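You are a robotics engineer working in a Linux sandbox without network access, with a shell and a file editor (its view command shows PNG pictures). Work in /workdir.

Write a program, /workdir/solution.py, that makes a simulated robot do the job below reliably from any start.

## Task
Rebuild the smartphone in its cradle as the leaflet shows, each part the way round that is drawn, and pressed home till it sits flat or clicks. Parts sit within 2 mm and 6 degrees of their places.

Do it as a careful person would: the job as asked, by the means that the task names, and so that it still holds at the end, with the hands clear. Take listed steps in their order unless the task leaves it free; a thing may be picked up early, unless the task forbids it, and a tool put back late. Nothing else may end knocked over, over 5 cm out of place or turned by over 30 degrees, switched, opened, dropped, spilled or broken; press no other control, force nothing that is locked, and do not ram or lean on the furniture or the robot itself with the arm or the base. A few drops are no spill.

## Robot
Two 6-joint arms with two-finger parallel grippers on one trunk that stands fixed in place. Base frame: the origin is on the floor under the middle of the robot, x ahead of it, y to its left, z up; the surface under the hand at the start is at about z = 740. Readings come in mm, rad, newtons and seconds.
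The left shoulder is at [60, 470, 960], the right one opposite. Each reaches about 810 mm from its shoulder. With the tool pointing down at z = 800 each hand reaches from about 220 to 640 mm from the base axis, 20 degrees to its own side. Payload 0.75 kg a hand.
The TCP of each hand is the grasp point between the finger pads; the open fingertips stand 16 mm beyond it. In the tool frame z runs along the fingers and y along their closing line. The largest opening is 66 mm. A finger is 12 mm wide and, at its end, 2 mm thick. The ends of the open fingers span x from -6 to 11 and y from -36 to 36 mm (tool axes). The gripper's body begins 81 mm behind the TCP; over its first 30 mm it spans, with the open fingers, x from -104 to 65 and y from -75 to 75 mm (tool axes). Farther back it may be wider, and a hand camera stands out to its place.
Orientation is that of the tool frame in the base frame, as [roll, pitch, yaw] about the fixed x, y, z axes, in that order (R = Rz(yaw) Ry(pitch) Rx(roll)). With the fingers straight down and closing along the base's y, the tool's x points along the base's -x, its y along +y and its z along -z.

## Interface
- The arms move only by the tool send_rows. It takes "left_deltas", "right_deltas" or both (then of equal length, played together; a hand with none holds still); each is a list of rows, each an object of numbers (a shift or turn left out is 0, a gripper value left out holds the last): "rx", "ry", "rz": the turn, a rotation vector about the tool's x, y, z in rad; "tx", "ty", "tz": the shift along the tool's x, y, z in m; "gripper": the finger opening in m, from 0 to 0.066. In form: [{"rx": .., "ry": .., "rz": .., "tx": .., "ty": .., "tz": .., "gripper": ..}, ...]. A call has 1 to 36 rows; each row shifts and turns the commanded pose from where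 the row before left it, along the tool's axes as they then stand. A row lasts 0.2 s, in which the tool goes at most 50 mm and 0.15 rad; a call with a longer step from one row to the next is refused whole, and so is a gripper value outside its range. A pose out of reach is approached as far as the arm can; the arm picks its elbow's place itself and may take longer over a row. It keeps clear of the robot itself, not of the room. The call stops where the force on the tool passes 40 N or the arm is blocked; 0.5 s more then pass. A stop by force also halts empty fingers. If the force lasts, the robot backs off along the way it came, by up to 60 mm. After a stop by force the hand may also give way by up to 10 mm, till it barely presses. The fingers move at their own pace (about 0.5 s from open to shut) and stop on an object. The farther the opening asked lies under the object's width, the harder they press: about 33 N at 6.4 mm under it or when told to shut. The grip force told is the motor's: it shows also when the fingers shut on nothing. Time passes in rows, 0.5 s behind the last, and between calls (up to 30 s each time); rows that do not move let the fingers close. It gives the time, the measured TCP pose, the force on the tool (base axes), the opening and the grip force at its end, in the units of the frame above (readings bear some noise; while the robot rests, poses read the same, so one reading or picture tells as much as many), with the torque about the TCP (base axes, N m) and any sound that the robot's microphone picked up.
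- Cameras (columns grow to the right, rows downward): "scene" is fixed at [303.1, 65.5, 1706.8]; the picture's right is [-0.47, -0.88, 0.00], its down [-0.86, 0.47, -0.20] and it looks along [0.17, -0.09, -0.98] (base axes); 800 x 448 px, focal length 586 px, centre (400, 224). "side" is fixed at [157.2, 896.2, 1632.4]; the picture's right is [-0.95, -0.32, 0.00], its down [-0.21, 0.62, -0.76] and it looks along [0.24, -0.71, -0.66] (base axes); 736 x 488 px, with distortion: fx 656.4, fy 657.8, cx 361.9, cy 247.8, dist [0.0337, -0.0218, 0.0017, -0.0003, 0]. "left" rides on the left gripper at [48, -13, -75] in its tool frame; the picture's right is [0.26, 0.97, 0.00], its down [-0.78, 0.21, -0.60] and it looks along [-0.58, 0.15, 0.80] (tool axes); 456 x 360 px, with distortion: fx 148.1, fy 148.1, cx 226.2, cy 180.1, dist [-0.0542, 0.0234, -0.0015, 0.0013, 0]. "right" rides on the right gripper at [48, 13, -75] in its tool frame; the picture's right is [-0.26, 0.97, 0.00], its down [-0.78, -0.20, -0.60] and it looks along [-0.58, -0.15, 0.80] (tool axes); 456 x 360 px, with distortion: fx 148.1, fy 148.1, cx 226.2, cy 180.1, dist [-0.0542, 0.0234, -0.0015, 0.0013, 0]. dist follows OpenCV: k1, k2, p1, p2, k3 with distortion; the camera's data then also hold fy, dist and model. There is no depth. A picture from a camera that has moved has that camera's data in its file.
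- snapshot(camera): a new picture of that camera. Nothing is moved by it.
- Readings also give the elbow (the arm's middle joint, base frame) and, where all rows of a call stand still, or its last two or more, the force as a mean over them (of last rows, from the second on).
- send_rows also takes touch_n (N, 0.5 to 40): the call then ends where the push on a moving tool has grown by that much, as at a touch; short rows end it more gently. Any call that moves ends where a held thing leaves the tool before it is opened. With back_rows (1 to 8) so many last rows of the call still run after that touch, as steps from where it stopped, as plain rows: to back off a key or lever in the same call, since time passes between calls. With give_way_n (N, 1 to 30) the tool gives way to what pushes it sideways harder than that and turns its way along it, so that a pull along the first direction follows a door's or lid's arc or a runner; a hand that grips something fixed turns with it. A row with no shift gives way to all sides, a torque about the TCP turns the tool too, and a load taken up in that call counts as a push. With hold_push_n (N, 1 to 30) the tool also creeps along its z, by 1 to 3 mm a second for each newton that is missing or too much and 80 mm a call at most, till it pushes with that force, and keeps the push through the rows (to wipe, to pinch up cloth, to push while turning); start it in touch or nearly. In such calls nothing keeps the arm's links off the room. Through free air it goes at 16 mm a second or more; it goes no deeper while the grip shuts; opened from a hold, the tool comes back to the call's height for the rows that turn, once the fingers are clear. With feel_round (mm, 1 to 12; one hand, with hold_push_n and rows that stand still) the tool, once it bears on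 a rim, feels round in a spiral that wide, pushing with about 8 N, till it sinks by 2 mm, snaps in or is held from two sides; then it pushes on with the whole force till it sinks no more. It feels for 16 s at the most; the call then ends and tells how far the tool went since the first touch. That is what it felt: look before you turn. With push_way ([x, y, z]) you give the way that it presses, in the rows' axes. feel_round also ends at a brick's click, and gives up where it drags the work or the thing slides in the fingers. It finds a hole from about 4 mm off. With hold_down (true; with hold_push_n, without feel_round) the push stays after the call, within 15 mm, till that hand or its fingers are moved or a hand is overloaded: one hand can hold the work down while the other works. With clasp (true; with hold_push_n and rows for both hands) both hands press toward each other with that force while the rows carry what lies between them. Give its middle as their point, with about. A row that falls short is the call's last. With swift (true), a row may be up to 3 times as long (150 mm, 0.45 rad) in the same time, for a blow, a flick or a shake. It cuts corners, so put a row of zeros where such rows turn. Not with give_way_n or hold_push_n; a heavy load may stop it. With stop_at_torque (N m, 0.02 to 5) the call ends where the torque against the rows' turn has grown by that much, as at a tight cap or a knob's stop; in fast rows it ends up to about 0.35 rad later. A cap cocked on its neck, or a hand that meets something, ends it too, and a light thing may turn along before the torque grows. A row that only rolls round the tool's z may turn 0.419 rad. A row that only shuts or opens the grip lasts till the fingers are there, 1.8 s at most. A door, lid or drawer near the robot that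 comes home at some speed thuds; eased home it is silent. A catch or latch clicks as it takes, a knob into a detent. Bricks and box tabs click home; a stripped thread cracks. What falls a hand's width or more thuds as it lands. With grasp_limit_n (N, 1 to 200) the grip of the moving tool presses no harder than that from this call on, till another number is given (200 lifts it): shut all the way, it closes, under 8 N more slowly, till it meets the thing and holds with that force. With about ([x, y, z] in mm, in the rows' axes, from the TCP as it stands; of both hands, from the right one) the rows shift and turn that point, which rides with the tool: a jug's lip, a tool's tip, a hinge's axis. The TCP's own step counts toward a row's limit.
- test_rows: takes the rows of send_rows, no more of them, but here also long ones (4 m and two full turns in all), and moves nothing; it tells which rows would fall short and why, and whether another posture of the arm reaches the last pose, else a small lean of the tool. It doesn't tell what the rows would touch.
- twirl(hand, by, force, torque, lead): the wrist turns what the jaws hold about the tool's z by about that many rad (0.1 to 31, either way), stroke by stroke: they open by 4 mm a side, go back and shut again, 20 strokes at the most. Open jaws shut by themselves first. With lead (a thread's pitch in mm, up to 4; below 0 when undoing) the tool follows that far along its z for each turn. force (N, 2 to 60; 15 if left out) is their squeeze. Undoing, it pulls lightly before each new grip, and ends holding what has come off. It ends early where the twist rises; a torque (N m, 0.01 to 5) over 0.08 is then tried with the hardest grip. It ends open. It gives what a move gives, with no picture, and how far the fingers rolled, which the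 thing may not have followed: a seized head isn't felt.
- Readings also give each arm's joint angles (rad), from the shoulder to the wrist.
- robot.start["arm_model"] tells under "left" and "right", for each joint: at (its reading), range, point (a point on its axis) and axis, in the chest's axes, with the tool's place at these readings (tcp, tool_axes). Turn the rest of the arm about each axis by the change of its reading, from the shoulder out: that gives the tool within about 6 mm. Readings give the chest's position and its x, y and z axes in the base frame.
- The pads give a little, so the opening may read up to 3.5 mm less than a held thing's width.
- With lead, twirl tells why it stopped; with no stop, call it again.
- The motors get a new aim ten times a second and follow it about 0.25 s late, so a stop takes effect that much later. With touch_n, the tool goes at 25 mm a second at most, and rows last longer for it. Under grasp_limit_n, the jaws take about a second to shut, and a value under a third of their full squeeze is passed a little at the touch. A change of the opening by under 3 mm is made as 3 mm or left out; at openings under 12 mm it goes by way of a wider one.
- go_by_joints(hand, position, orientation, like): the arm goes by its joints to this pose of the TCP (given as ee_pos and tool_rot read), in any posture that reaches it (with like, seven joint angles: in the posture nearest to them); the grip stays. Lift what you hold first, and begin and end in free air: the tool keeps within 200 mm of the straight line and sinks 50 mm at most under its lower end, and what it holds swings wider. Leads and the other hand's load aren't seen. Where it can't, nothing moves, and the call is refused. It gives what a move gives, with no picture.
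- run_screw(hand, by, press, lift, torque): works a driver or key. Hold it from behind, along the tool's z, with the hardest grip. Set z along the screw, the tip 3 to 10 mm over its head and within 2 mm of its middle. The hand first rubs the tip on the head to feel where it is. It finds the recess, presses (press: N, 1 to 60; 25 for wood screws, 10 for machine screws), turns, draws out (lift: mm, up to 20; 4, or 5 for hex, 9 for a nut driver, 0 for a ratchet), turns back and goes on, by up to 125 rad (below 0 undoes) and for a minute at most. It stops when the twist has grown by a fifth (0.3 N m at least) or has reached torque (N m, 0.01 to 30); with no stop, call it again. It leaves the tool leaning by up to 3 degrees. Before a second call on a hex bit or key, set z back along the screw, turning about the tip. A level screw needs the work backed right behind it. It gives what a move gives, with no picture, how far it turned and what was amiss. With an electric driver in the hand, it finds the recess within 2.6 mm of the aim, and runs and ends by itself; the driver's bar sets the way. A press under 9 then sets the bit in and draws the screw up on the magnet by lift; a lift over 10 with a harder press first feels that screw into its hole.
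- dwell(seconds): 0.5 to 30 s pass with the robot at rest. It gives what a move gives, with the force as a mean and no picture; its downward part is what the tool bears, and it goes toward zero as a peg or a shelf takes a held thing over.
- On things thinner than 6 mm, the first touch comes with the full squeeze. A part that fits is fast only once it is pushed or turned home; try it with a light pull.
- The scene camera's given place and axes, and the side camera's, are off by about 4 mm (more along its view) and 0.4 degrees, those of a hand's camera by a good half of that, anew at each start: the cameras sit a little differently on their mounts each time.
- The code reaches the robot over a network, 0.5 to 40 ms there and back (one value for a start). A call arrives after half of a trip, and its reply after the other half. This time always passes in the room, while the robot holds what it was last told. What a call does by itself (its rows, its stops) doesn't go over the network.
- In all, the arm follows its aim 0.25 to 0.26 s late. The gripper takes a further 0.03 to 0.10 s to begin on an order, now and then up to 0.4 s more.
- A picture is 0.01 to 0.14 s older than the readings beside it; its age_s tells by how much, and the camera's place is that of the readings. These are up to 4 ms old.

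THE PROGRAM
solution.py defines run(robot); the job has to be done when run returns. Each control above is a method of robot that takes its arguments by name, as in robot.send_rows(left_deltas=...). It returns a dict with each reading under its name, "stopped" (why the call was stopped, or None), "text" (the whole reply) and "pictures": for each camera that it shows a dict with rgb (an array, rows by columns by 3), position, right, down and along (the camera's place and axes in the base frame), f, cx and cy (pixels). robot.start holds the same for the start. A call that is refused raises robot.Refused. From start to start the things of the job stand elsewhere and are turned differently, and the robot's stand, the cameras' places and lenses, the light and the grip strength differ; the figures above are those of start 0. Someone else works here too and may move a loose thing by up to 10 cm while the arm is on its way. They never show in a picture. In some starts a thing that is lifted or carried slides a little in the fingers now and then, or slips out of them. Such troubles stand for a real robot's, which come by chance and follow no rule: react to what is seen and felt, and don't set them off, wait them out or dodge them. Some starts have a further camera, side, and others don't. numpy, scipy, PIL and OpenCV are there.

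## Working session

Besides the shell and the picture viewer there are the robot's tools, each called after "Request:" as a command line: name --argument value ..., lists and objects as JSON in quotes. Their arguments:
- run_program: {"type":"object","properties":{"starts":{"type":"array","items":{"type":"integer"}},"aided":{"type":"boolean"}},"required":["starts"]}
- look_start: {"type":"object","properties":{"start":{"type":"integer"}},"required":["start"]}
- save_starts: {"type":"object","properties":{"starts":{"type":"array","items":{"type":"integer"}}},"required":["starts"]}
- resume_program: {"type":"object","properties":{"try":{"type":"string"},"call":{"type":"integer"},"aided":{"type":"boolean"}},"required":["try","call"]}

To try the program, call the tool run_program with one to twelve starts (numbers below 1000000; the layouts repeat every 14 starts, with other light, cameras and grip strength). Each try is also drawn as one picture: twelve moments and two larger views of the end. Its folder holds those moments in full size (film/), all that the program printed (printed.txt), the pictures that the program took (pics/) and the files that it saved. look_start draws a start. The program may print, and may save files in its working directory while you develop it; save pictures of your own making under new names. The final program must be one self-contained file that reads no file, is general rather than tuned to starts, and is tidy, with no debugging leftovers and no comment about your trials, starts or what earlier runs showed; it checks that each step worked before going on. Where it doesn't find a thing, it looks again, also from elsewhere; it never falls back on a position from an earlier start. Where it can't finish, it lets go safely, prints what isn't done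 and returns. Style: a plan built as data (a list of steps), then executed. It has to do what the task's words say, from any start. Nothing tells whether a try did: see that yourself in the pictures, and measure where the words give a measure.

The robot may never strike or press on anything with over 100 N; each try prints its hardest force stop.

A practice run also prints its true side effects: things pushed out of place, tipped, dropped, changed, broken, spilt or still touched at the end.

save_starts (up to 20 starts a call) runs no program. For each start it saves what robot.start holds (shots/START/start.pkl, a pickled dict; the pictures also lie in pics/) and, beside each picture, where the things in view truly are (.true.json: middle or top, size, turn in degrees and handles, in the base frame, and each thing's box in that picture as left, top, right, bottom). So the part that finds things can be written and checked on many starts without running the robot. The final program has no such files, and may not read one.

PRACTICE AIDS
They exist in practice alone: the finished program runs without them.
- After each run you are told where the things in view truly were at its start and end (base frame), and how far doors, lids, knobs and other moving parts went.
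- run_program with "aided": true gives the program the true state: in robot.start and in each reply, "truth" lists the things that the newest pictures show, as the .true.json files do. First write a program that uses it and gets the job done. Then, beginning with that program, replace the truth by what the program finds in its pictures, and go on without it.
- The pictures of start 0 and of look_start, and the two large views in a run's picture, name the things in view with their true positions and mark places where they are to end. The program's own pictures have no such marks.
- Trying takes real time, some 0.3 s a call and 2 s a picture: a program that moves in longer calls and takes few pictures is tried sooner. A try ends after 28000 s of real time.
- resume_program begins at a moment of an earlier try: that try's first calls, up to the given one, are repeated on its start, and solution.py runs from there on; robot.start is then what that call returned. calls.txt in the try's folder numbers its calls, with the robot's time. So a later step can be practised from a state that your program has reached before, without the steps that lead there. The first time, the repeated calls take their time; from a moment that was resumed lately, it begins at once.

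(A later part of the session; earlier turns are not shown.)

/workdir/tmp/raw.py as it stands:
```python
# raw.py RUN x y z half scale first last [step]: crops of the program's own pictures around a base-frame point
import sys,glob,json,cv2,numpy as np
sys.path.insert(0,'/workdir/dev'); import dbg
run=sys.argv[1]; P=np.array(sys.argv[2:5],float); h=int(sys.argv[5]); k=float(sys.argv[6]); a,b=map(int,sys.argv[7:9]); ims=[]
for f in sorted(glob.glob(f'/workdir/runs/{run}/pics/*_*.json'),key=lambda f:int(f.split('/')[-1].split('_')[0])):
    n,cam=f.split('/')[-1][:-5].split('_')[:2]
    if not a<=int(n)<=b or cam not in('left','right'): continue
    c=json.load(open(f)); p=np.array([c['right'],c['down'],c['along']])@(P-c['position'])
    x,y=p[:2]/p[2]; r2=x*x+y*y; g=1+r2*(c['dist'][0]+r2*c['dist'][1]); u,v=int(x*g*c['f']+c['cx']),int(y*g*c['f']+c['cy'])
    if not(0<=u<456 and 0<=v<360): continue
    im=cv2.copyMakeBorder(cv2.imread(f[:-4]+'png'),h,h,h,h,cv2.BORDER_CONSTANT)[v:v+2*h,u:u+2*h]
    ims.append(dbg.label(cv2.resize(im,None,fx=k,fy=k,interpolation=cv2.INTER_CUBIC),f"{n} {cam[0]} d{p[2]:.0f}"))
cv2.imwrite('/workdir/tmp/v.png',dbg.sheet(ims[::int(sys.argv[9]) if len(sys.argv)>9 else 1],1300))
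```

```bash
cd /workdir && cat src/a_head.py src/b_models.py
```

```text
"""Rebuilds the smartphone in its cradle.

The arms read their own pose only roughly, so the hand cameras do the measuring: drawn models of the parts are
matched to the pictures, and one Kalman filter keeps the poses of all things together with the arms' errors.
Lengths are in mm, angles in rad. The x axis of each thing runs along the phone, toward its camera end.
"""
import os                                                   #D
os.environ['OPENBLAS_NUM_THREADS'] = '1'                    #D
import sys, pickle, time; sys.path.insert(0, '/workdir/dev')  #D
from collections import Counter, namedtuple
from contextlib import suppress
from copy import copy
from itertools import product

import cv2
import numpy as np
from scipy import ndimage
from scipy.spatial import ConvexHull
from scipy.spatial.transform import Rotation
cv2.setNumThreads(1)                                        #D
np.set_printoptions(precision=2, suppress=True, linewidth=200)  #D


# ------------------------------------------------------------------------------------------------ poses

def turn(vector):
    return cv2.Rodrigues(np.asarray(vector, float))[0]


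def pose_of(R=None, position=(0, 0, 0)):
    T = np.eye(4)
    if R is not None:
        T[:3, :3] = R
    T[:3, 3] = position
    return T


def flat(x=0., y=0., z=0., yaw=0.):
    return pose_of(turn([0, 0, yaw]), (x, y, z))


def raised(T, by):
    return flat(z=by) @ T


def twist(d):
    return pose_of(turn(d[3:]), d[:3])


def untwist(T):
    return np.r_[T[:3, 3], Rotation.from_matrix(T[:3, :3]).as_rotvec()]


def inv(T):
    return pose_of(T[:3, :3].T, -T[:3, :3].T @ T[:3, 3])


def apply(T, points):
    return np.asarray(points, float) @ T[:3, :3].T + T[:3, 3]


def yaw_of(T):
    return np.arctan2(T[1, 0], T[0, 0])


def adjoint(T):
    R = T[:3, :3]
    return np.block([[R, np.cross(T[:3, 3], R.T).T], [np.zeros((3, 3)), R]])


def spread(shift, height, tilt, yaw):
    return np.array([shift, shift, height, tilt, tilt, yaw], float)
# ------------------------------------------------------------------------------------------------ things

TABLE_Z, MAT_HEIGHT, STAND_HEIGHT = 740., 6., 7.
PLAY = .37
SIGNS = list(product((-1, 1), repeat=2))

# size: length, width, height.  host, seat: what takes the part, and where.  mat, stand: where it is laid out.
# bite: height of the fingertips over its underside.  period: the turn in degrees after which it looks the same.
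# hover: the height over its seat at which it is let go, or None if it has to be drawn in between its brackets.
Part = namedtuple('Part', 'size host seat mat stand bite period hover clicks')
FRAME, BOARD, BACK = 'screen frame', 'main board', 'back cover'
PARTS = {
    FRAME: Part((136, 60, 4.4), 'cradle', (0, 0, 11.85), 'wide mat', (52, -45), .6, 360, .3, False),
    'earpiece': Part((10, 18, 4.5), FRAME, (55.8, -17.5, 4.4), 'module mat', (85, -62), 1.5, 180, None, False),
    'wide camera': Part((12, 12, 6), FRAME, (54.8, 3, 4.4), 'module mat', (85, 0), 3, 90, 3., True),
    'main camera': Part((14, 14, 7), FRAME, (53.8, 19.5, 4.4), 'module mat', (85, 62), 3.8, 90, 3., True),
    'vibration unit': Part((16, 11, 5), FRAME, (-51.6, -21.2, 4.4), 'module mat', (30, -62), 1.7, 180, None, False),
    'loudspeaker': Part((18, 22, 5), FRAME, (-51.6, 15.6, 4.4), 'module mat', (30, 62), 2., 180, None, False),
    'charging socket': Part((18, 14, 5), FRAME, (-51.6, -5.55, 4.4), 'module mat', (30, 0), 2.3, 360, 3., True),
    BOARD: Part((24, 53, 2), FRAME, (31.6, 0, 4.4), 'wide mat', (-85, -45), .4, 360, None, False),
    'card reader': Part((14, 17, 2.9), BOARD, (0, -14.2, 2), 'module mat', (-25, -35), .3, 180, 3., True),
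    'chip shield': Part((18, 24, 2.9), BOARD, (0, 11.5, 2), 'module mat', (-25, 35), .3, 180, 3., True),
    'battery': Part((56, 53, 4.5), FRAME, (-11.5, 0, 4.4), 'wide mat', (-85, 45), 1.8, 360, None, False),
    'speaker cover': Part((18, 55, 1.5), FRAME, (-51.6, 0, 9.7), 'module mat', (-82, -45), -1.3, 180, 2.4, True),
    'board cover': Part((24, 55, 1.5), FRAME, (31.6, 0, 9.7), 'module mat', (-82, 45), -1.3, 180, 3.4, True),
    BACK: Part((136, 60, 9), FRAME, (0, 0, 4.4), None, None, 4., 360, 2.6, True),
}
MATS = {'module mat': (230, 190), 'wide mat': (260, 190)}
LARGE = {'cradle', *MATS, FRAME, BACK}
LOOSE_UNDER = {'speaker cover': ('vibration unit', 'loudspeaker'), 'board cover': (BOARD,), BACK: ('battery', 'earpiece')}

UNKNOWN, SHADOWY = '?', 'nest'
PAINTS = dict(
    table=(106, 134, 147), mat=(185, 182, 165), finger=(34, 33, 31), plate=(62, 64, 66),
    nest=(180, 178, 160), screw=(190, 190, 185), ochre=(170, 134, 35),
    yellow=(205, 165, 52), black=(30, 30, 30), metal=(142, 144, 140), pocket=(114, 116, 114), brass=(188, 153, 65),
    charcoal=(56, 56, 54), ring=(176, 176, 170), lens=(35, 35, 35), iris=(54, 66, 118), red=(172, 68, 53),
    slot=(58, 48, 45), cone=(90, 92, 90), blue=(60, 93, 150), tin=(188, 188, 180), chip=(48, 50, 54),
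    white=(220, 216, 198), silver=(203, 202, 194), orange=(155, 83, 40), copper=(178, 113, 62), dot=(80, 58, 40),
    gold=(215, 188, 82), green=(55, 107, 70), clip=(120, 135, 115), grey=(128, 130, 128), band=(205, 168, 45),
    print=(115, 115, 112), teal=(55, 138, 126), island=(62, 64, 62))


def faces_of(name):
    """A thing's pose as it is and, if it is small enough to tumble, turned onto its face."""
    return [np.eye(4)] + ([] if name in LARGE else [pose_of(np.diag([1, -1, -1]), (0, 0, PARTS[name].size[2]))])


def edges_of(name):
    """The poses in which a part stands on each of its edges, with its top facing along -y, if it is thick enough for that."""
    length, width, height = PARTS[name].size
    return [pose_of(turn([np.pi / 2, 0, 0]), (0, height / 2, tall / 2)) @ flat(yaw=quarter * np.pi / 2)
            for quarter, tall in enumerate([width, length] * 2) if height > .15 * tall and name not in LARGE]


def size_of(name, stance):
    return np.abs(stance[:3, :3] @ PARTS[name].size).round(1)


def rect(length, width, x=0., y=0., radius=0.):
    arc = np.linspace(0, np.pi / 2, 4 if radius > 1.6 else 2) if radius else [0.]
    return np.array([(x + a * (length / 2 - radius) + radius * np.cos(t + i * np.pi / 2),
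                      y + b * (width / 2 - radius) + radius * np.sin(t + i * np.pi / 2))
                     for i, (a, b) in enumerate([(1, 1), (-1, 1), (-1, -1), (1, -1)]) for t in arc])


def disc(diameter, x=0., y=0.):
    t = np.arange(14) * np.pi / 7
    return np.c_[x + .508 * diameter * np.cos(t), y + .508 * diameter * np.sin(t)]


def arrow(tail, tip, half_width):
    return np.array([(tip, 0), (tail, half_width), (tail, -half_width)], float)


def at_height(outline, z):
    return np.c_[outline, np.full(len(outline), float(z))]


def decals(z, *marks):
    return [(at_height(outline, z + .01 * (i + 1)), paint) for i, (outline, paint) in enumerate(marks)]


def prism(outline, bottom, top, paint, top_outline=None):
    """The faces of an upright body; its sides are painted by the way they face, as they catch the light differently."""
    low, high = at_height(outline, bottom), at_height(outline if top_outline is None else top_outline, top)
    faces = [(high, paint)]
    for i in range(-1, len(low) - 1):
        out = np.cross(low[i + 1] - low[i], high[i] - low[i])
        way = int(np.round(np.arctan2(out[1], out[0]) / (np.pi / 2) + .01)) % 4
        faces.append((np.array([low[i], low[i + 1], high[i + 1], high[i]]), f'{paint}|{way}'))
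    return faces


def hull(points, paint):
    shell = ConvexHull(points)
    rings = [(points[corners], plane[:3]) for corners, plane in zip(shell.simplices, shell.equations)]
    return [(r if np.cross(r[1] - r[0], r[2] - r[0]) @ out > 0 else r[::-1], paint) for r, out in rings]


def brackets(name, paint, height):
    """The four corner pieces that hold a part on its host."""
    (length, width, _), (x, y, z) = PARTS[name].size, PARTS[name].seat
    a, b = length / 2 + PLAY, width / 2 + PLAY
    return [face for i, j in SIGNS
            for outline in (rect(4, 1, x + i * (a - 1), y + j * (b + .5)), rect(1, 4, x + i * (a + .5), y + j * (b - 1)))
            for face in prism(outline, z, z + height, paint)]


class Shape:
    """Flat convex faces, each a ring of corners with a paint."""

    def __init__(self, faces):
        self.paints = [paint for _, paint in faces]
        self.corners = np.vstack([ring for ring, _ in faces])
        self.first = np.cumsum([0] + [len(ring) for ring, _ in faces])
        self.next = np.arange(len(self.corners)) + 1
        self.next[self.first[1:] - 1] = self.first[:-1]
        normals = np.add.reduceat(np.cross(self.corners, self.corners[self.next]), self.first[:-1])
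        self.normals = normals / np.maximum(np.linalg.norm(normals, axis=1), 1e-9)[:, None]


def part_shape(name, paint, *marks, radius=0., proud=.35, more=()):
    length, width, height = PARTS[name].size
    outline = rect(length, width, radius=radius)
    return Shape(prism(outline, 0, height, paint) + decals(0, (outline[::-1], paint)) + decals(height + proud, *marks) + list(more))


def standing(shape):
    """A part's shape as it is lit when it stands on an edge: its sides bright, its faces in the shade."""
    shape = copy(shape)
    shape.paints = [paint.partition('|')[0] if '|' in paint else paint + '|0' for paint in shape.paints]
    return shape


def frame_shape():
    held = [name for name, part in PARTS.items() if part.host == FRAME and 'cover' not in name]
    pockets = [(rect(*np.subtract(PARTS[name].size[:2], 2), *PARTS[name].seat[:2]), 'pocket') for name in held]
    outline = rect(136, 59.6, radius=6)
    return Shape(prism(outline, 0, 2.6, 'chip')[1:] + prism(outline, 2.6, 4.4, 'metal')
                 + decals(4.4, *pockets) + decals(4.6, (arrow(-10, 10.2, 13), 'yellow'))
                 + [face for name in held for face in brackets(name, 'black', 1.5)]
                 + [face for i in (-1, 1) for face in prism(rect(1.07, 23.6, i * 65.4), 4.4, 6.6, 'black')])


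def cradle_shape():
    faces = prism(rect(175.3, 99.35, radius=4.8), -5.5, 0, 'plate')
    faces += decals(0, (arrow(-14.1, 16, 18), 'ochre'), (arrow(72, 86.4, 10.3), 'ochre'))
    for i in (-1, 1):
        faces += prism(rect(29.5, 70.5, i * 58.6), 0, 11.85, 'nest')
    for i, j in SIGNS:
        faces += decals(1.35, (disc(7.1, i * 80.6, j * 42.75), 'screw'), (disc(3.1, i * 80.6, j * 42.75), 'plate'))
        for guide in (rect(3.4, 18, i * 70.1, j * 21.4), rect(21.1, 3.4, i * 61.25, j * 32.1)):
            faces += prism(guide, 11.85, 15.2, 'nest')
    return Shape(faces)


def mat_shape(mat):
    stands = [rect(.72 * part.size[0], .72 * part.size[1], *part.stand) for part in PARTS.values() if part.mat == mat]
    return Shape(prism(rect(*MATS[mat], radius=7.5), -MAT_HEIGHT, 0, 'mat')
                 + [face for outline in stands for face in prism(outline, 0, STAND_HEIGHT, 'mat')])


def finger_shape(opening):
    """The fingers in the tool's axes; only their ends are drawn, what lies behind them just hides the view."""
    end = np.array([(8.4, .1, 16.6), (-1.5, .1, 16.6), (8.4, 1.5, 16.6), (-1.5, 1.5, 16.6),
                    (15.7, 2.8, -15), (-11.55, 2.8, -15), (15.9, 12.95, -15), (-7.55, 12.95, -15)])
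    root = np.array([(15.5, 2.5, -14), (-13, 2.5, -14), (15.5, 13, -14), (-10, 13, -14), (24, 4.5, -44), (24, 24, -44),
                     (27, 5.5, -54), (27, 25, -54), (-28, 6, -55), (-28, 25, -55), (24, 6, -72), (24, 26, -72),
                     (-28, 7, -72), (-28, 26, -72)])
    return Shape([face for side in (-1, 1) for points, paint in ((end, 'finger'), (root, UNKNOWN))
                  for face in hull((points + (0, opening / 2, 0)) * (1, side, 1), paint)])


SHAPES = {name: part_shape(name, *paints, **options) for name, paints, options in [
    ('main camera', ['brass', (disc(11.2), 'ring'), (disc(9.3), 'lens'), (disc(4.2), 'iris')], dict(proud=.45)),
    ('wide camera', ['charcoal', (disc(9.8), 'ring'), (disc(7.8), 'lens'), (disc(3.7), 'iris')], {}),
    ('earpiece', ['red', (rect(3.7, 12.7, radius=1.2), 'slot')], {}),
    ('loudspeaker', ['charcoal', (rect(12.3, 16.4, radius=2.5), 'ring'), (rect(8, 12, radius=2), 'cone')], {}),
    ('charging socket', ['blue', (rect(8.2, 9.2, -4.5), 'tin'), (rect(3.8, 3.8, 4.65, 3), 'chip'),
                         (rect(1.2, 2.4, 5.6, -3.5), 'tin'), (rect(1.2, 2.4, 3.1, -3.5), 'tin')], {}),
    ('vibration unit', ['silver', (rect(10.7, 5.7), 'orange')], {}),
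    ('chip shield', ['copper', *[(disc(1.5, x, y), 'dot') for x in (-4, 4) for y in (-7, 0, 7)]], {}),
    ('card reader', ['white', (rect(8, 10, radius=1), 'gold'), (rect(8, .4), 'dot')], {}),
    ('board cover', ['grey', (rect(1.65, 18, 6, -14), 'gold'), (rect(1.65, 18, -6, 14), 'gold')], dict(radius=1)),
    ('speaker cover', ['charcoal', (rect(1.65, 18, 4.5, -14), 'gold'), (rect(1.65, 18, -4.5, 14), 'gold')], dict(radius=1)),
    (BOARD, ['green', (rect(8.8, 8.8, 1, 14.9), 'chip'), (rect(5.8, 4.8, 3, 4.9), 'chip'),
                    (rect(2.2, 1.2, -3.9, 7.9), 'white'), (rect(1.2, 2.2, -3.9, 4.9), 'white'),
                    *[(rect(1.8, 3, x, y), 'gold') for x in (-3.5, 0, 3.5) for y in (-16.1, -11.6)]],
     dict(proud=0, more=brackets('chip shield', 'clip', 1.2) + brackets('card reader', 'black', 1.2))),
    ('battery', ['charcoal', (rect(9.45, 51.4, 22.2), 'band'), (rect(7, 27, 8.2, 8), UNKNOWN), (rect(2.6, 42.5, -.7, -.3), 'print'),
                 *[(rect(1.5, 21.7 + end, -7.3 - 2.9 * i, (21.7 - end) / 2), 'print') for i, end in enumerate((16, 22, 21, 15, 15, 19))]],
     dict(proud=.1)),
    (BACK, ['teal', (rect(16.8, 32.3, 53.9, 11.5, radius=4), 'island'), (disc(12.2, 54, 19.6), 'ring'),
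                    (disc(9.6, 54, 19.6), 'lens'), (disc(10.4, 54, 3), 'ring'), (disc(8.3, 54, 3), 'lens'),
                    (rect(7, 30, -42.5), UNKNOWN)], dict(radius=6, proud=.5)),
]}
SHAPES.update({FRAME: frame_shape(), 'cradle': cradle_shape(), **{mat: mat_shape(mat) for mat in MATS}})
STANDING = {name: standing(SHAPES[name]) for name in PARTS if edges_of(name)}
TABLE = Shape(decals(TABLE_Z, (rect(450, 1100, 530), 'table')))
```

```bash
cd /workdir && python3 tmp/raw.py 103_start155 582 30 767 50 3.2 70 160
```

```text
(no output)
```

View /workdir/tmp/v.png

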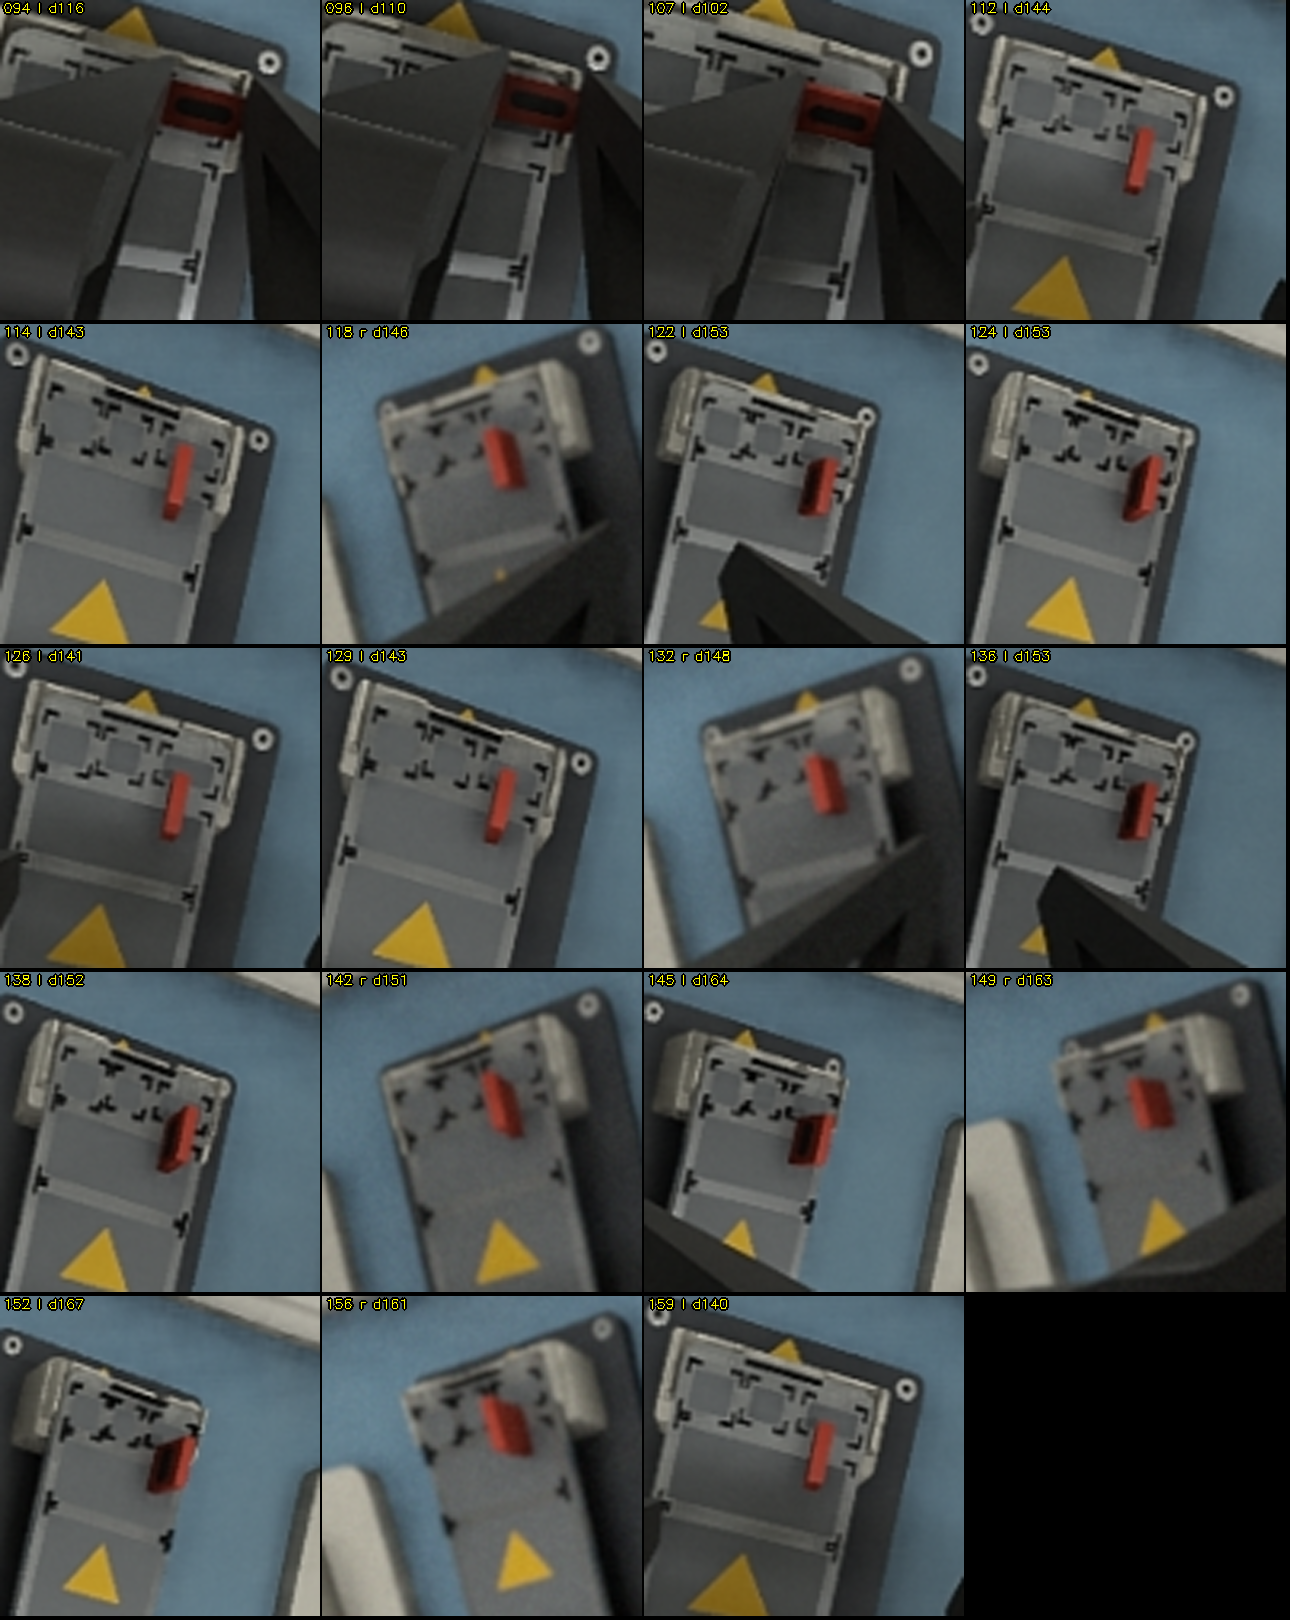

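```bash
cd /workdir && cat src/d_arm.py
```

```text
# ------------------------------------------------------------------------------------------------ belief

class Belief:
    """A Kalman filter over the arms' joint offsets and the poses of things, each relative to its parent."""

    def __init__(self):
        self.local, self.parent, self.slot, self.readings = {}, {}, {}, {}
        self.cov = np.zeros((0, 0))

    def put(self, name, parent, value, sigma):
        if name not in self.slot:
            self.slot[name] = slice(len(self.cov), len(self.cov) + 6)
            self.cov = np.pad(self.cov, (0, 6))
        self.local[name], self.parent[name] = value, parent
        self.cov[self.slot[name]] = self.cov[:, self.slot[name]] = 0
        self.loosen(name, sigma)

    def loosen(self, name, sigma):
        self.cov[self.slot[name], self.slot[name]] += np.diag(np.square(sigma))

    def fade(self, name, keep, sigma):
        self.local[name] = twist(keep * untwist(self.local[name]))
        self.cov[self.slot[name]] *= keep
        self.cov[:, self.slot[name]] *= keep
        self.loosen(name, sigma * np.sqrt(1 - keep ** 2))

    def locate(self, name, seen_from=None):
        """A pose, and how it changes with the state, in its own axes."""
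        T, J = np.eye(4), np.zeros((6, len(self.cov)))
        if name is not None:
            local, own = self.local[name], np.eye(6)
            if name in self.readings:
                remainder, angles = self.readings[name]
                local, own = forward(angles + self.local[name])
                local = remainder @ local
            T, J = self.locate(self.parent[name])
            T, J = T @ local, adjoint(inv(local)) @ J
            J[:, self.slot[name]] += own
        if seen_from is not None:
            origin, K = self.locate(seen_from)
            T = inv(origin) @ T
            J = J - adjoint(inv(T)) @ K
        return T, J

    def pose(self, name, seen_from=None):
        return self.locate(name, seen_from)[0]

    def hand_over(self, name, parent, sigma):
        T, J = self.locate(name, parent)
        self.cov[self.slot[name]] = J @ self.cov
        self.cov[:, self.slot[name]] = self.cov @ J.T
        self.local[name], self.parent[name] = T, parent
        self.loosen(name, sigma)

    def learn(self, J, prior, shift, information):
        """Takes in that the quantity J, expected within the covariance prior, is best estimated as shift."""
        gain = self.cov @ J.T @ np.linalg.inv(prior)
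        step = gain @ shift
        self.cov -= gain @ (prior - np.linalg.inv(np.linalg.inv(prior) + information)) @ gain.T
        self.cov = (self.cov + self.cov.T) / 2
        for name, slot in self.slot.items():
            self.local[name] = self.local[name] + step[slot] if name in self.readings else self.local[name] @ twist(step[slot])

    def family(self, name, without=()):
        children = [child for child, parent in self.parent.items() if parent == name and child not in without]
        return [name] + [member for child in children for member in self.family(child, without)]


# ------------------------------------------------------------------------------------------------ arms

SIDE = {'left': 1, 'right': -1}
SHOULDER = {hand: np.array([60., 470. * side, 960.]) for hand, side in SIDE.items()}
LINKS = [(0, 0, 0), (0, 0, 0), (59.55, 0, 300), (300, 0, 0), (0, 0, 0), (0, 0, 0)]
AXES = np.eye(3)[[2, 1, 1, 0, 1, 0]]
WRIST_TO_TOOL = pose_of([[0, 0, 1], [0, 1, 0], [-1, 0, 0]], (199.7, 0, 0))
JOINT_STOPS = np.array([(-3.05, -1.8, .25, -3.05, -1.8, -3.04), (3.05, 1.215, 3.1, 3.05, 2.19, 3.04)])
WORKING_RANGE = np.array([(-2.5, -1.5, .5, -2.2, .2, -2.9), (2.5, 1.175, 2.7, 2.2, 2.05, 2.9)])
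STAND_FRONT, STAND_TOP, WRIST_RADIUS = 212., 828., 52.
FRICTION = np.array([7, 16, 11, 4, 4, 5]) * 1e-3
STIFFNESS = np.array([75, 200, 170, 23, 28, 10]) * 1e3
LEVERS = spread(1, 1, 200, 200)
WOBBLE = spread(.5, .5, .005, .005)
TIP = np.array([3.5, 0, 16.6])
HAND_OUTLINE = np.array([(x, side * y, z) for x, y, z in ((-104, 35, -96), (65, 40, -81), (0, 75, -81), (3.5, 36, 16.6))
                         for side in (-1, 1)])
HAND_BACK = np.array(list(product([65], range(-45, 46, 9), (-70, -81, -92))))


def forward(angles):
    """The tool's pose from the shoulder at these joint angles, and its Jacobian in the tool's own axes."""
    T, points, axes = np.eye(4), [], []
    for angle, axis, link in zip(angles - (0, 0, np.pi / 2, 0, 0, 0), AXES, LINKS):
        T = T @ pose_of(turn(axis * angle), link)
        points.append(T[:3, 3])
        axes.append(T[:3, :3] @ axis)
    T = T @ WRIST_TO_TOOL
    return T, np.hstack([np.cross(axes, T[:3, 3] - points) @ T[:3, :3], axes @ T[:3, :3]]).T


def backward(T):
    """Joint angles (elbow up, wrist bent down) for a tool pose; out of reach, the elbow comes out too straight."""
    wrist = T @ inv(WRIST_TO_TOOL)
    x, y, z = wrist[:3, 3]
    upper, fore, crook = np.hypot(*LINKS[2][::2]), LINKS[3][0], np.arctan2(*LINKS[2][::2])
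    bend = np.arccos(np.clip((x * x + y * y + z * z - upper ** 2 - fore ** 2) / (2 * upper * fore), -1, 1))
    waist = np.arctan2(y, x)
    shoulder = np.arctan2(np.hypot(x, y), z) - np.arctan2(fore * np.sin(bend), upper + fore * np.cos(bend)) - crook
    R = (turn([0, 0, waist]) @ turn([0, shoulder + bend + crook - np.pi / 2, 0])).T @ wrist[:3, :3]
    return np.array([waist, shoulder, bend + crook,
                     np.arctan2(R[1, 0], -R[2, 0]), np.arccos(np.clip(R[0, 0], -1, 1)), np.arctan2(R[0, 1], R[0, 2])])


def tip_jacobian(angles):
    tool, J = forward(angles)
    return tool[:3, :3] @ (adjoint(pose_of(None, -TIP)) @ J)[:3]


def leaning(heading, lean, height=0.):
    """The tool's pose when the fingers point toward heading, lean from the plumb line and end at this height."""
    R = turn([0, 0, heading]) @ turn([0, -lean, 0]) @ np.diag([1., -1, -1])
    point = TIP - (5 * np.clip(lean / .4, -1, 1), 0, 0)
    lowest = min(R[2] @ (TIP + (x, 0, 0) - point) for x in (-6, 6))
    return pose_of(R, (0, 0, height - lowest) - R @ point)


def row_between(A, B):
    step = untwist(inv(A) @ B) * (1e-3, 1e-3, 1e-3, 1, 1, 1)
    return dict(zip(('tx', 'ty', 'tz', 'rx', 'ry', 'rz'), map(float, step)))


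class Dropped(Exception):
    pass


class Arm:
    """Leads one soft arm by the aims of its joints, allowing for their friction and for the sag it has met."""

    def __init__(self, robot, belief, hand):
        self.robot, self.belief, self.hand = robot, belief, hand
        self.base, self.joints, self.tool, self.camera = (f'{hand} {what}' for what in ('base', 'joints', 'tool', 'camera'))
        self.sag, self.read, self.blur, self.heard, self.holding = spread(0, 3, 0, 0), None, .7, Counter(), 0.
        belief.put(self.base, None, pose_of(None, SHOULDER[hand]), spread(5, .5, .0005, .001))
        belief.put(self.joints, self.base, np.zeros(6), [.012, .008, .008, .05, .05, .05])
        belief.put(self.tool, self.joints, np.eye(4), WOBBLE)
        self.take(robot.start)
        self.aim = self.angles
        mount = inv(self.read) @ Picture(robot.start['pictures'][hand]).pose
        belief.put(self.camera, self.tool, mount, spread(2.2, 2.2, .006, .006))

    def take(self, reply):
        """Takes in the readings of a reply."""
        def told(what):
            return np.array(reply[f'{self.hand}_{what}'], float)

        read = pose_of(Rotation.from_euler('xyz', told('tool_rot')).as_matrix(), told('ee_pos'))
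        if self.read is not None:
            moved = untwist(inv(self.read) @ read) * LEVERS
            self.belief.fade(self.tool, np.exp(-np.linalg.norm(moved) / 200), WOBBLE)
        mirror = np.array([-1, 1, 1, -1, 1, -1]) if self.hand == 'left' else 1
        self.read, self.angles, self.opening = read, told('joint angles')[[0, 1, 3, 4, 5, 6]] * mirror, float(told('grip_width'))
        self.belief.readings[self.joints] = pose_of(None, -SHOULDER[self.hand]) @ read @ inv(forward(self.angles)[0]), self.angles
        self.heard.update({sound: str(reply.get('heard')).count(sound) for sound in ('snap', 'click', 'pop')})
        self.force, self.time, self.reply = told('wrist_force'), reply['time_s'], {k: v for k, v in reply.items() if k not in ('pictures', 'truth', 'arm_model')}  #D
        news = [l for l in reply['text'].split('\n') if l and not l.startswith(('left_', 'right_', 'time_s', 'chest', 'truth')) and 'joints allow' not in l and 'stops so far' not in l]  #D
        if news and reply is not self.robot.start: note('NEWS', self.time, news)  #D

    def pose(self):
        return self.belief.pose(self.tool)

    def tip(self):
        return apply(self.pose(), TIP)

    def angles_for(self, T):
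        """The joint readings at which the tool truly has this pose."""
        local = self.belief.local
        return backward(inv(local[self.base]) @ T @ inv(local[self.tool])) - local[self.joints]

    def pose_at(self, angles):
        local = self.belief.local
        return local[self.base] @ forward(angles + local[self.joints])[0] @ local[self.tool]

    def reaches(self, T, spare=0.):
        wrist = (T @ inv(WRIST_TO_TOOL))[:3, 3] - WRIST_RADIUS
        angles, (x, _, z) = self.angles_for(T), np.vstack([apply(T, HAND_OUTLINE), wrist]).T
        in_range = (angles > WORKING_RANGE[0] + spare) & (angles < WORKING_RANGE[1] - spare)
        return bool(in_range.all() and np.all((x > STAND_FRONT) | (z > STAND_TOP)))

    def works_at(self, T, spare=0.):
        """Tells whether the hand can come down onto a pose from above."""
        return self.reaches(T, spare) and self.reaches(raised(T, 40), spare)

    def call(self, rows, **options):
        reply = self.robot.send_rows(**{self.hand + '_deltas': rows}, **options)
        self.take(reply)
        ran = not reply['stopped'] and 'out of reach' not in reply['text']
        if not ran:
            self.aim = self.angles
        if self.holding and ('left the tool' in reply['text'] or self.opening < self.holding - 2.5):
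            self.holding = 0.
            raise Dropped
        return ran

    def send(self, aims, opening=None, rest=1, pace=1., **options):
        """Leads the joints' aim through these angles; tells whether all of it ran."""
        legs = []
        for aim in np.clip(aims, *JOINT_STOPS):
            start, count, excess = legs[-1][1] if legs else self.aim, 1, 1
            while excess >= 1:
                count = int(np.ceil(count * excess))
                stops = [start + (aim - start) * i / count for i in range(count + 1)]
                poses = [forward(angles)[0] for angles in stops]
                steps = np.array([untwist(inv(A) @ B) for A, B in zip(poses, poses[1:])]).reshape(-1, 2, 3)
                excess = (np.linalg.norm(steps, axis=2) / (48, .145)).max() / pace
            legs += zip(map(row_between, poses, poses[1:]), stops[1:])
        if opening is not None:
            legs[0][0]['gripper'] = float(np.clip(opening / 1000, 0, .066))
        legs += [({}, legs[-1][1])] * rest
        for first in range(0, len(legs), 36):
            rows, stops = zip(*legs[first:first + 36])
            self.aim = stops[-1]
            if not self.call(list(rows), **options):
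                return False
        return True

    def through(self, path):
        """The aims that lead the joints through these angles against their weight and friction."""
        def against_sag(angles):
            T, J = forward(angles)
            J = np.vstack([T[:3, :3] @ J[:3], T[:3, :3] @ J[3:]]) * LEVERS[:, None]
            return np.linalg.solve(J.T @ J + 100 * np.eye(6), J.T @ (self.sag * LEVERS))

        return [now + against_sag(now) + FRICTION * np.clip((now - before) / .004, -1, 1)
                for before, now in zip([self.angles] + path, path)]

    def bracing(self, force):
        """What the aims must lie ahead of the joints for the fingertips to push with this force."""
        return np.dot(force, tip_jacobian(self.angles)) / STIFFNESS

    def lead(self, T, force):
        """Leads the tool a short way to a pose while the fingertips push with a force."""
        step = self.angles_for(T) - self.angles
        self.send([aim + self.bracing(force) for aim in self.through([self.angles + step * share for share in (.3, .7, 1)])], rest=2)

    def open(self, to, rest=1):
        """Moves the fingers in small steps; at their own pace they would flick light parts away."""
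        self.holding, to = 0., np.clip(to, 0, 66)
        stops = np.linspace(self.opening, to, max(int(abs(to - self.opening) / 3.1), 1) + 1)[1:]
        self.call([{'gripper': float(min(opening / 1000, .066))} for opening in stops] + [{}] * rest)

    def lift_off(self):
        """An aim at which the shoulder alone raises the hand a little; where all joints set off at once, it dips first."""
        aim = self.aim.copy()
        aim[1] = self.through([self.angles - (0, .005, 0, 0, 0, 0)])[0][1]
        return aim

    def rise(self, by, **options):
        T = self.pose()
        self.send([self.lift_off()] + self.through([self.angles_for(raised(T, by * share)) for share in (.4, 1)]), **options)

    def way_to(self, T, ceiling, load=()):
        """Joint angles that lead up, over and down to a pose, with the hand and its load above a height in between."""
        outline = np.vstack([HAND_OUTLINE, *load])

        def lifted(pose):
            return self.angles_for(raised(pose, max(ceiling - apply(pose, outline)[:, 2].min(), 0)))

        first, last = lifted(self.pose()), lifted(T)
        count = int(np.abs(last - first).max() / .27) + 1
        return [lifted(self.pose_at(first + (last - first) * i / count)) for i in range(count + 1)]

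    def run_in(self, T, rise=8., way=(), learn=1., **options):
        """Comes down onto a pose with every joint turning its set way, so that friction holds each back alike each time.

        Returns by how much the fingertips missed it."""
        goal = self.angles_for(T)
        J, wrist = tip_jacobian(goal), np.array([.016 * np.sign(goal[3]), .016, .012])
        run = np.r_[np.linalg.solve(J[:, :3], (0, 0, -rise) - J[:, 3:] @ wrist), wrist]
        ran = self.send([self.lift_off()] + self.through([*way] + [goal - share * run for share in (1, .7, .35, 0)]), **options)
        miss = apply(T, TIP) - self.tip()
        if ran and self.reaches(T, -.03):
            share = learn if len(way) or np.linalg.norm(miss) < 3.5 else learn / 2
            (A, _), (B, _) = forward(self.angles), forward(goal)
            error = np.r_[B[:3, 3] - A[:3, 3], untwist(B @ inv(A))[3:]]
            self.sag = np.clip(self.sag + share * error, -15 / LEVERS, 15 / LEVERS)
        note(f'   run t={self.time} miss', miss, T[:3, :3] @ untwist(inv(self.pose()) @ T)[3:] * 1e3, 'F', self.force, 'sag', (self.sag * (1, 1, 1, 1e3, 1e3, 1e3)).round(), 'q', self.angles, level=2)  #D
        return miss

    def settle(self, T, aside, height, rise=8., tries=10):
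        """Runs in till the fingertips are within these distances of a pose, allowing a little more each time.

        Where they stop just short time after time, they rest on something, which will do for the height."""
        short = 0
        for i in range(tries):
            miss = self.run_in(T, rise, learn=.4 if i else .7) / (1 + .08 * i)
            short = short + 1 if -2 < miss[2] < -height else 0
            if np.hypot(*miss[:2]) < aside and (abs(miss[2]) < height or short > 2):
                return True
        return False
```

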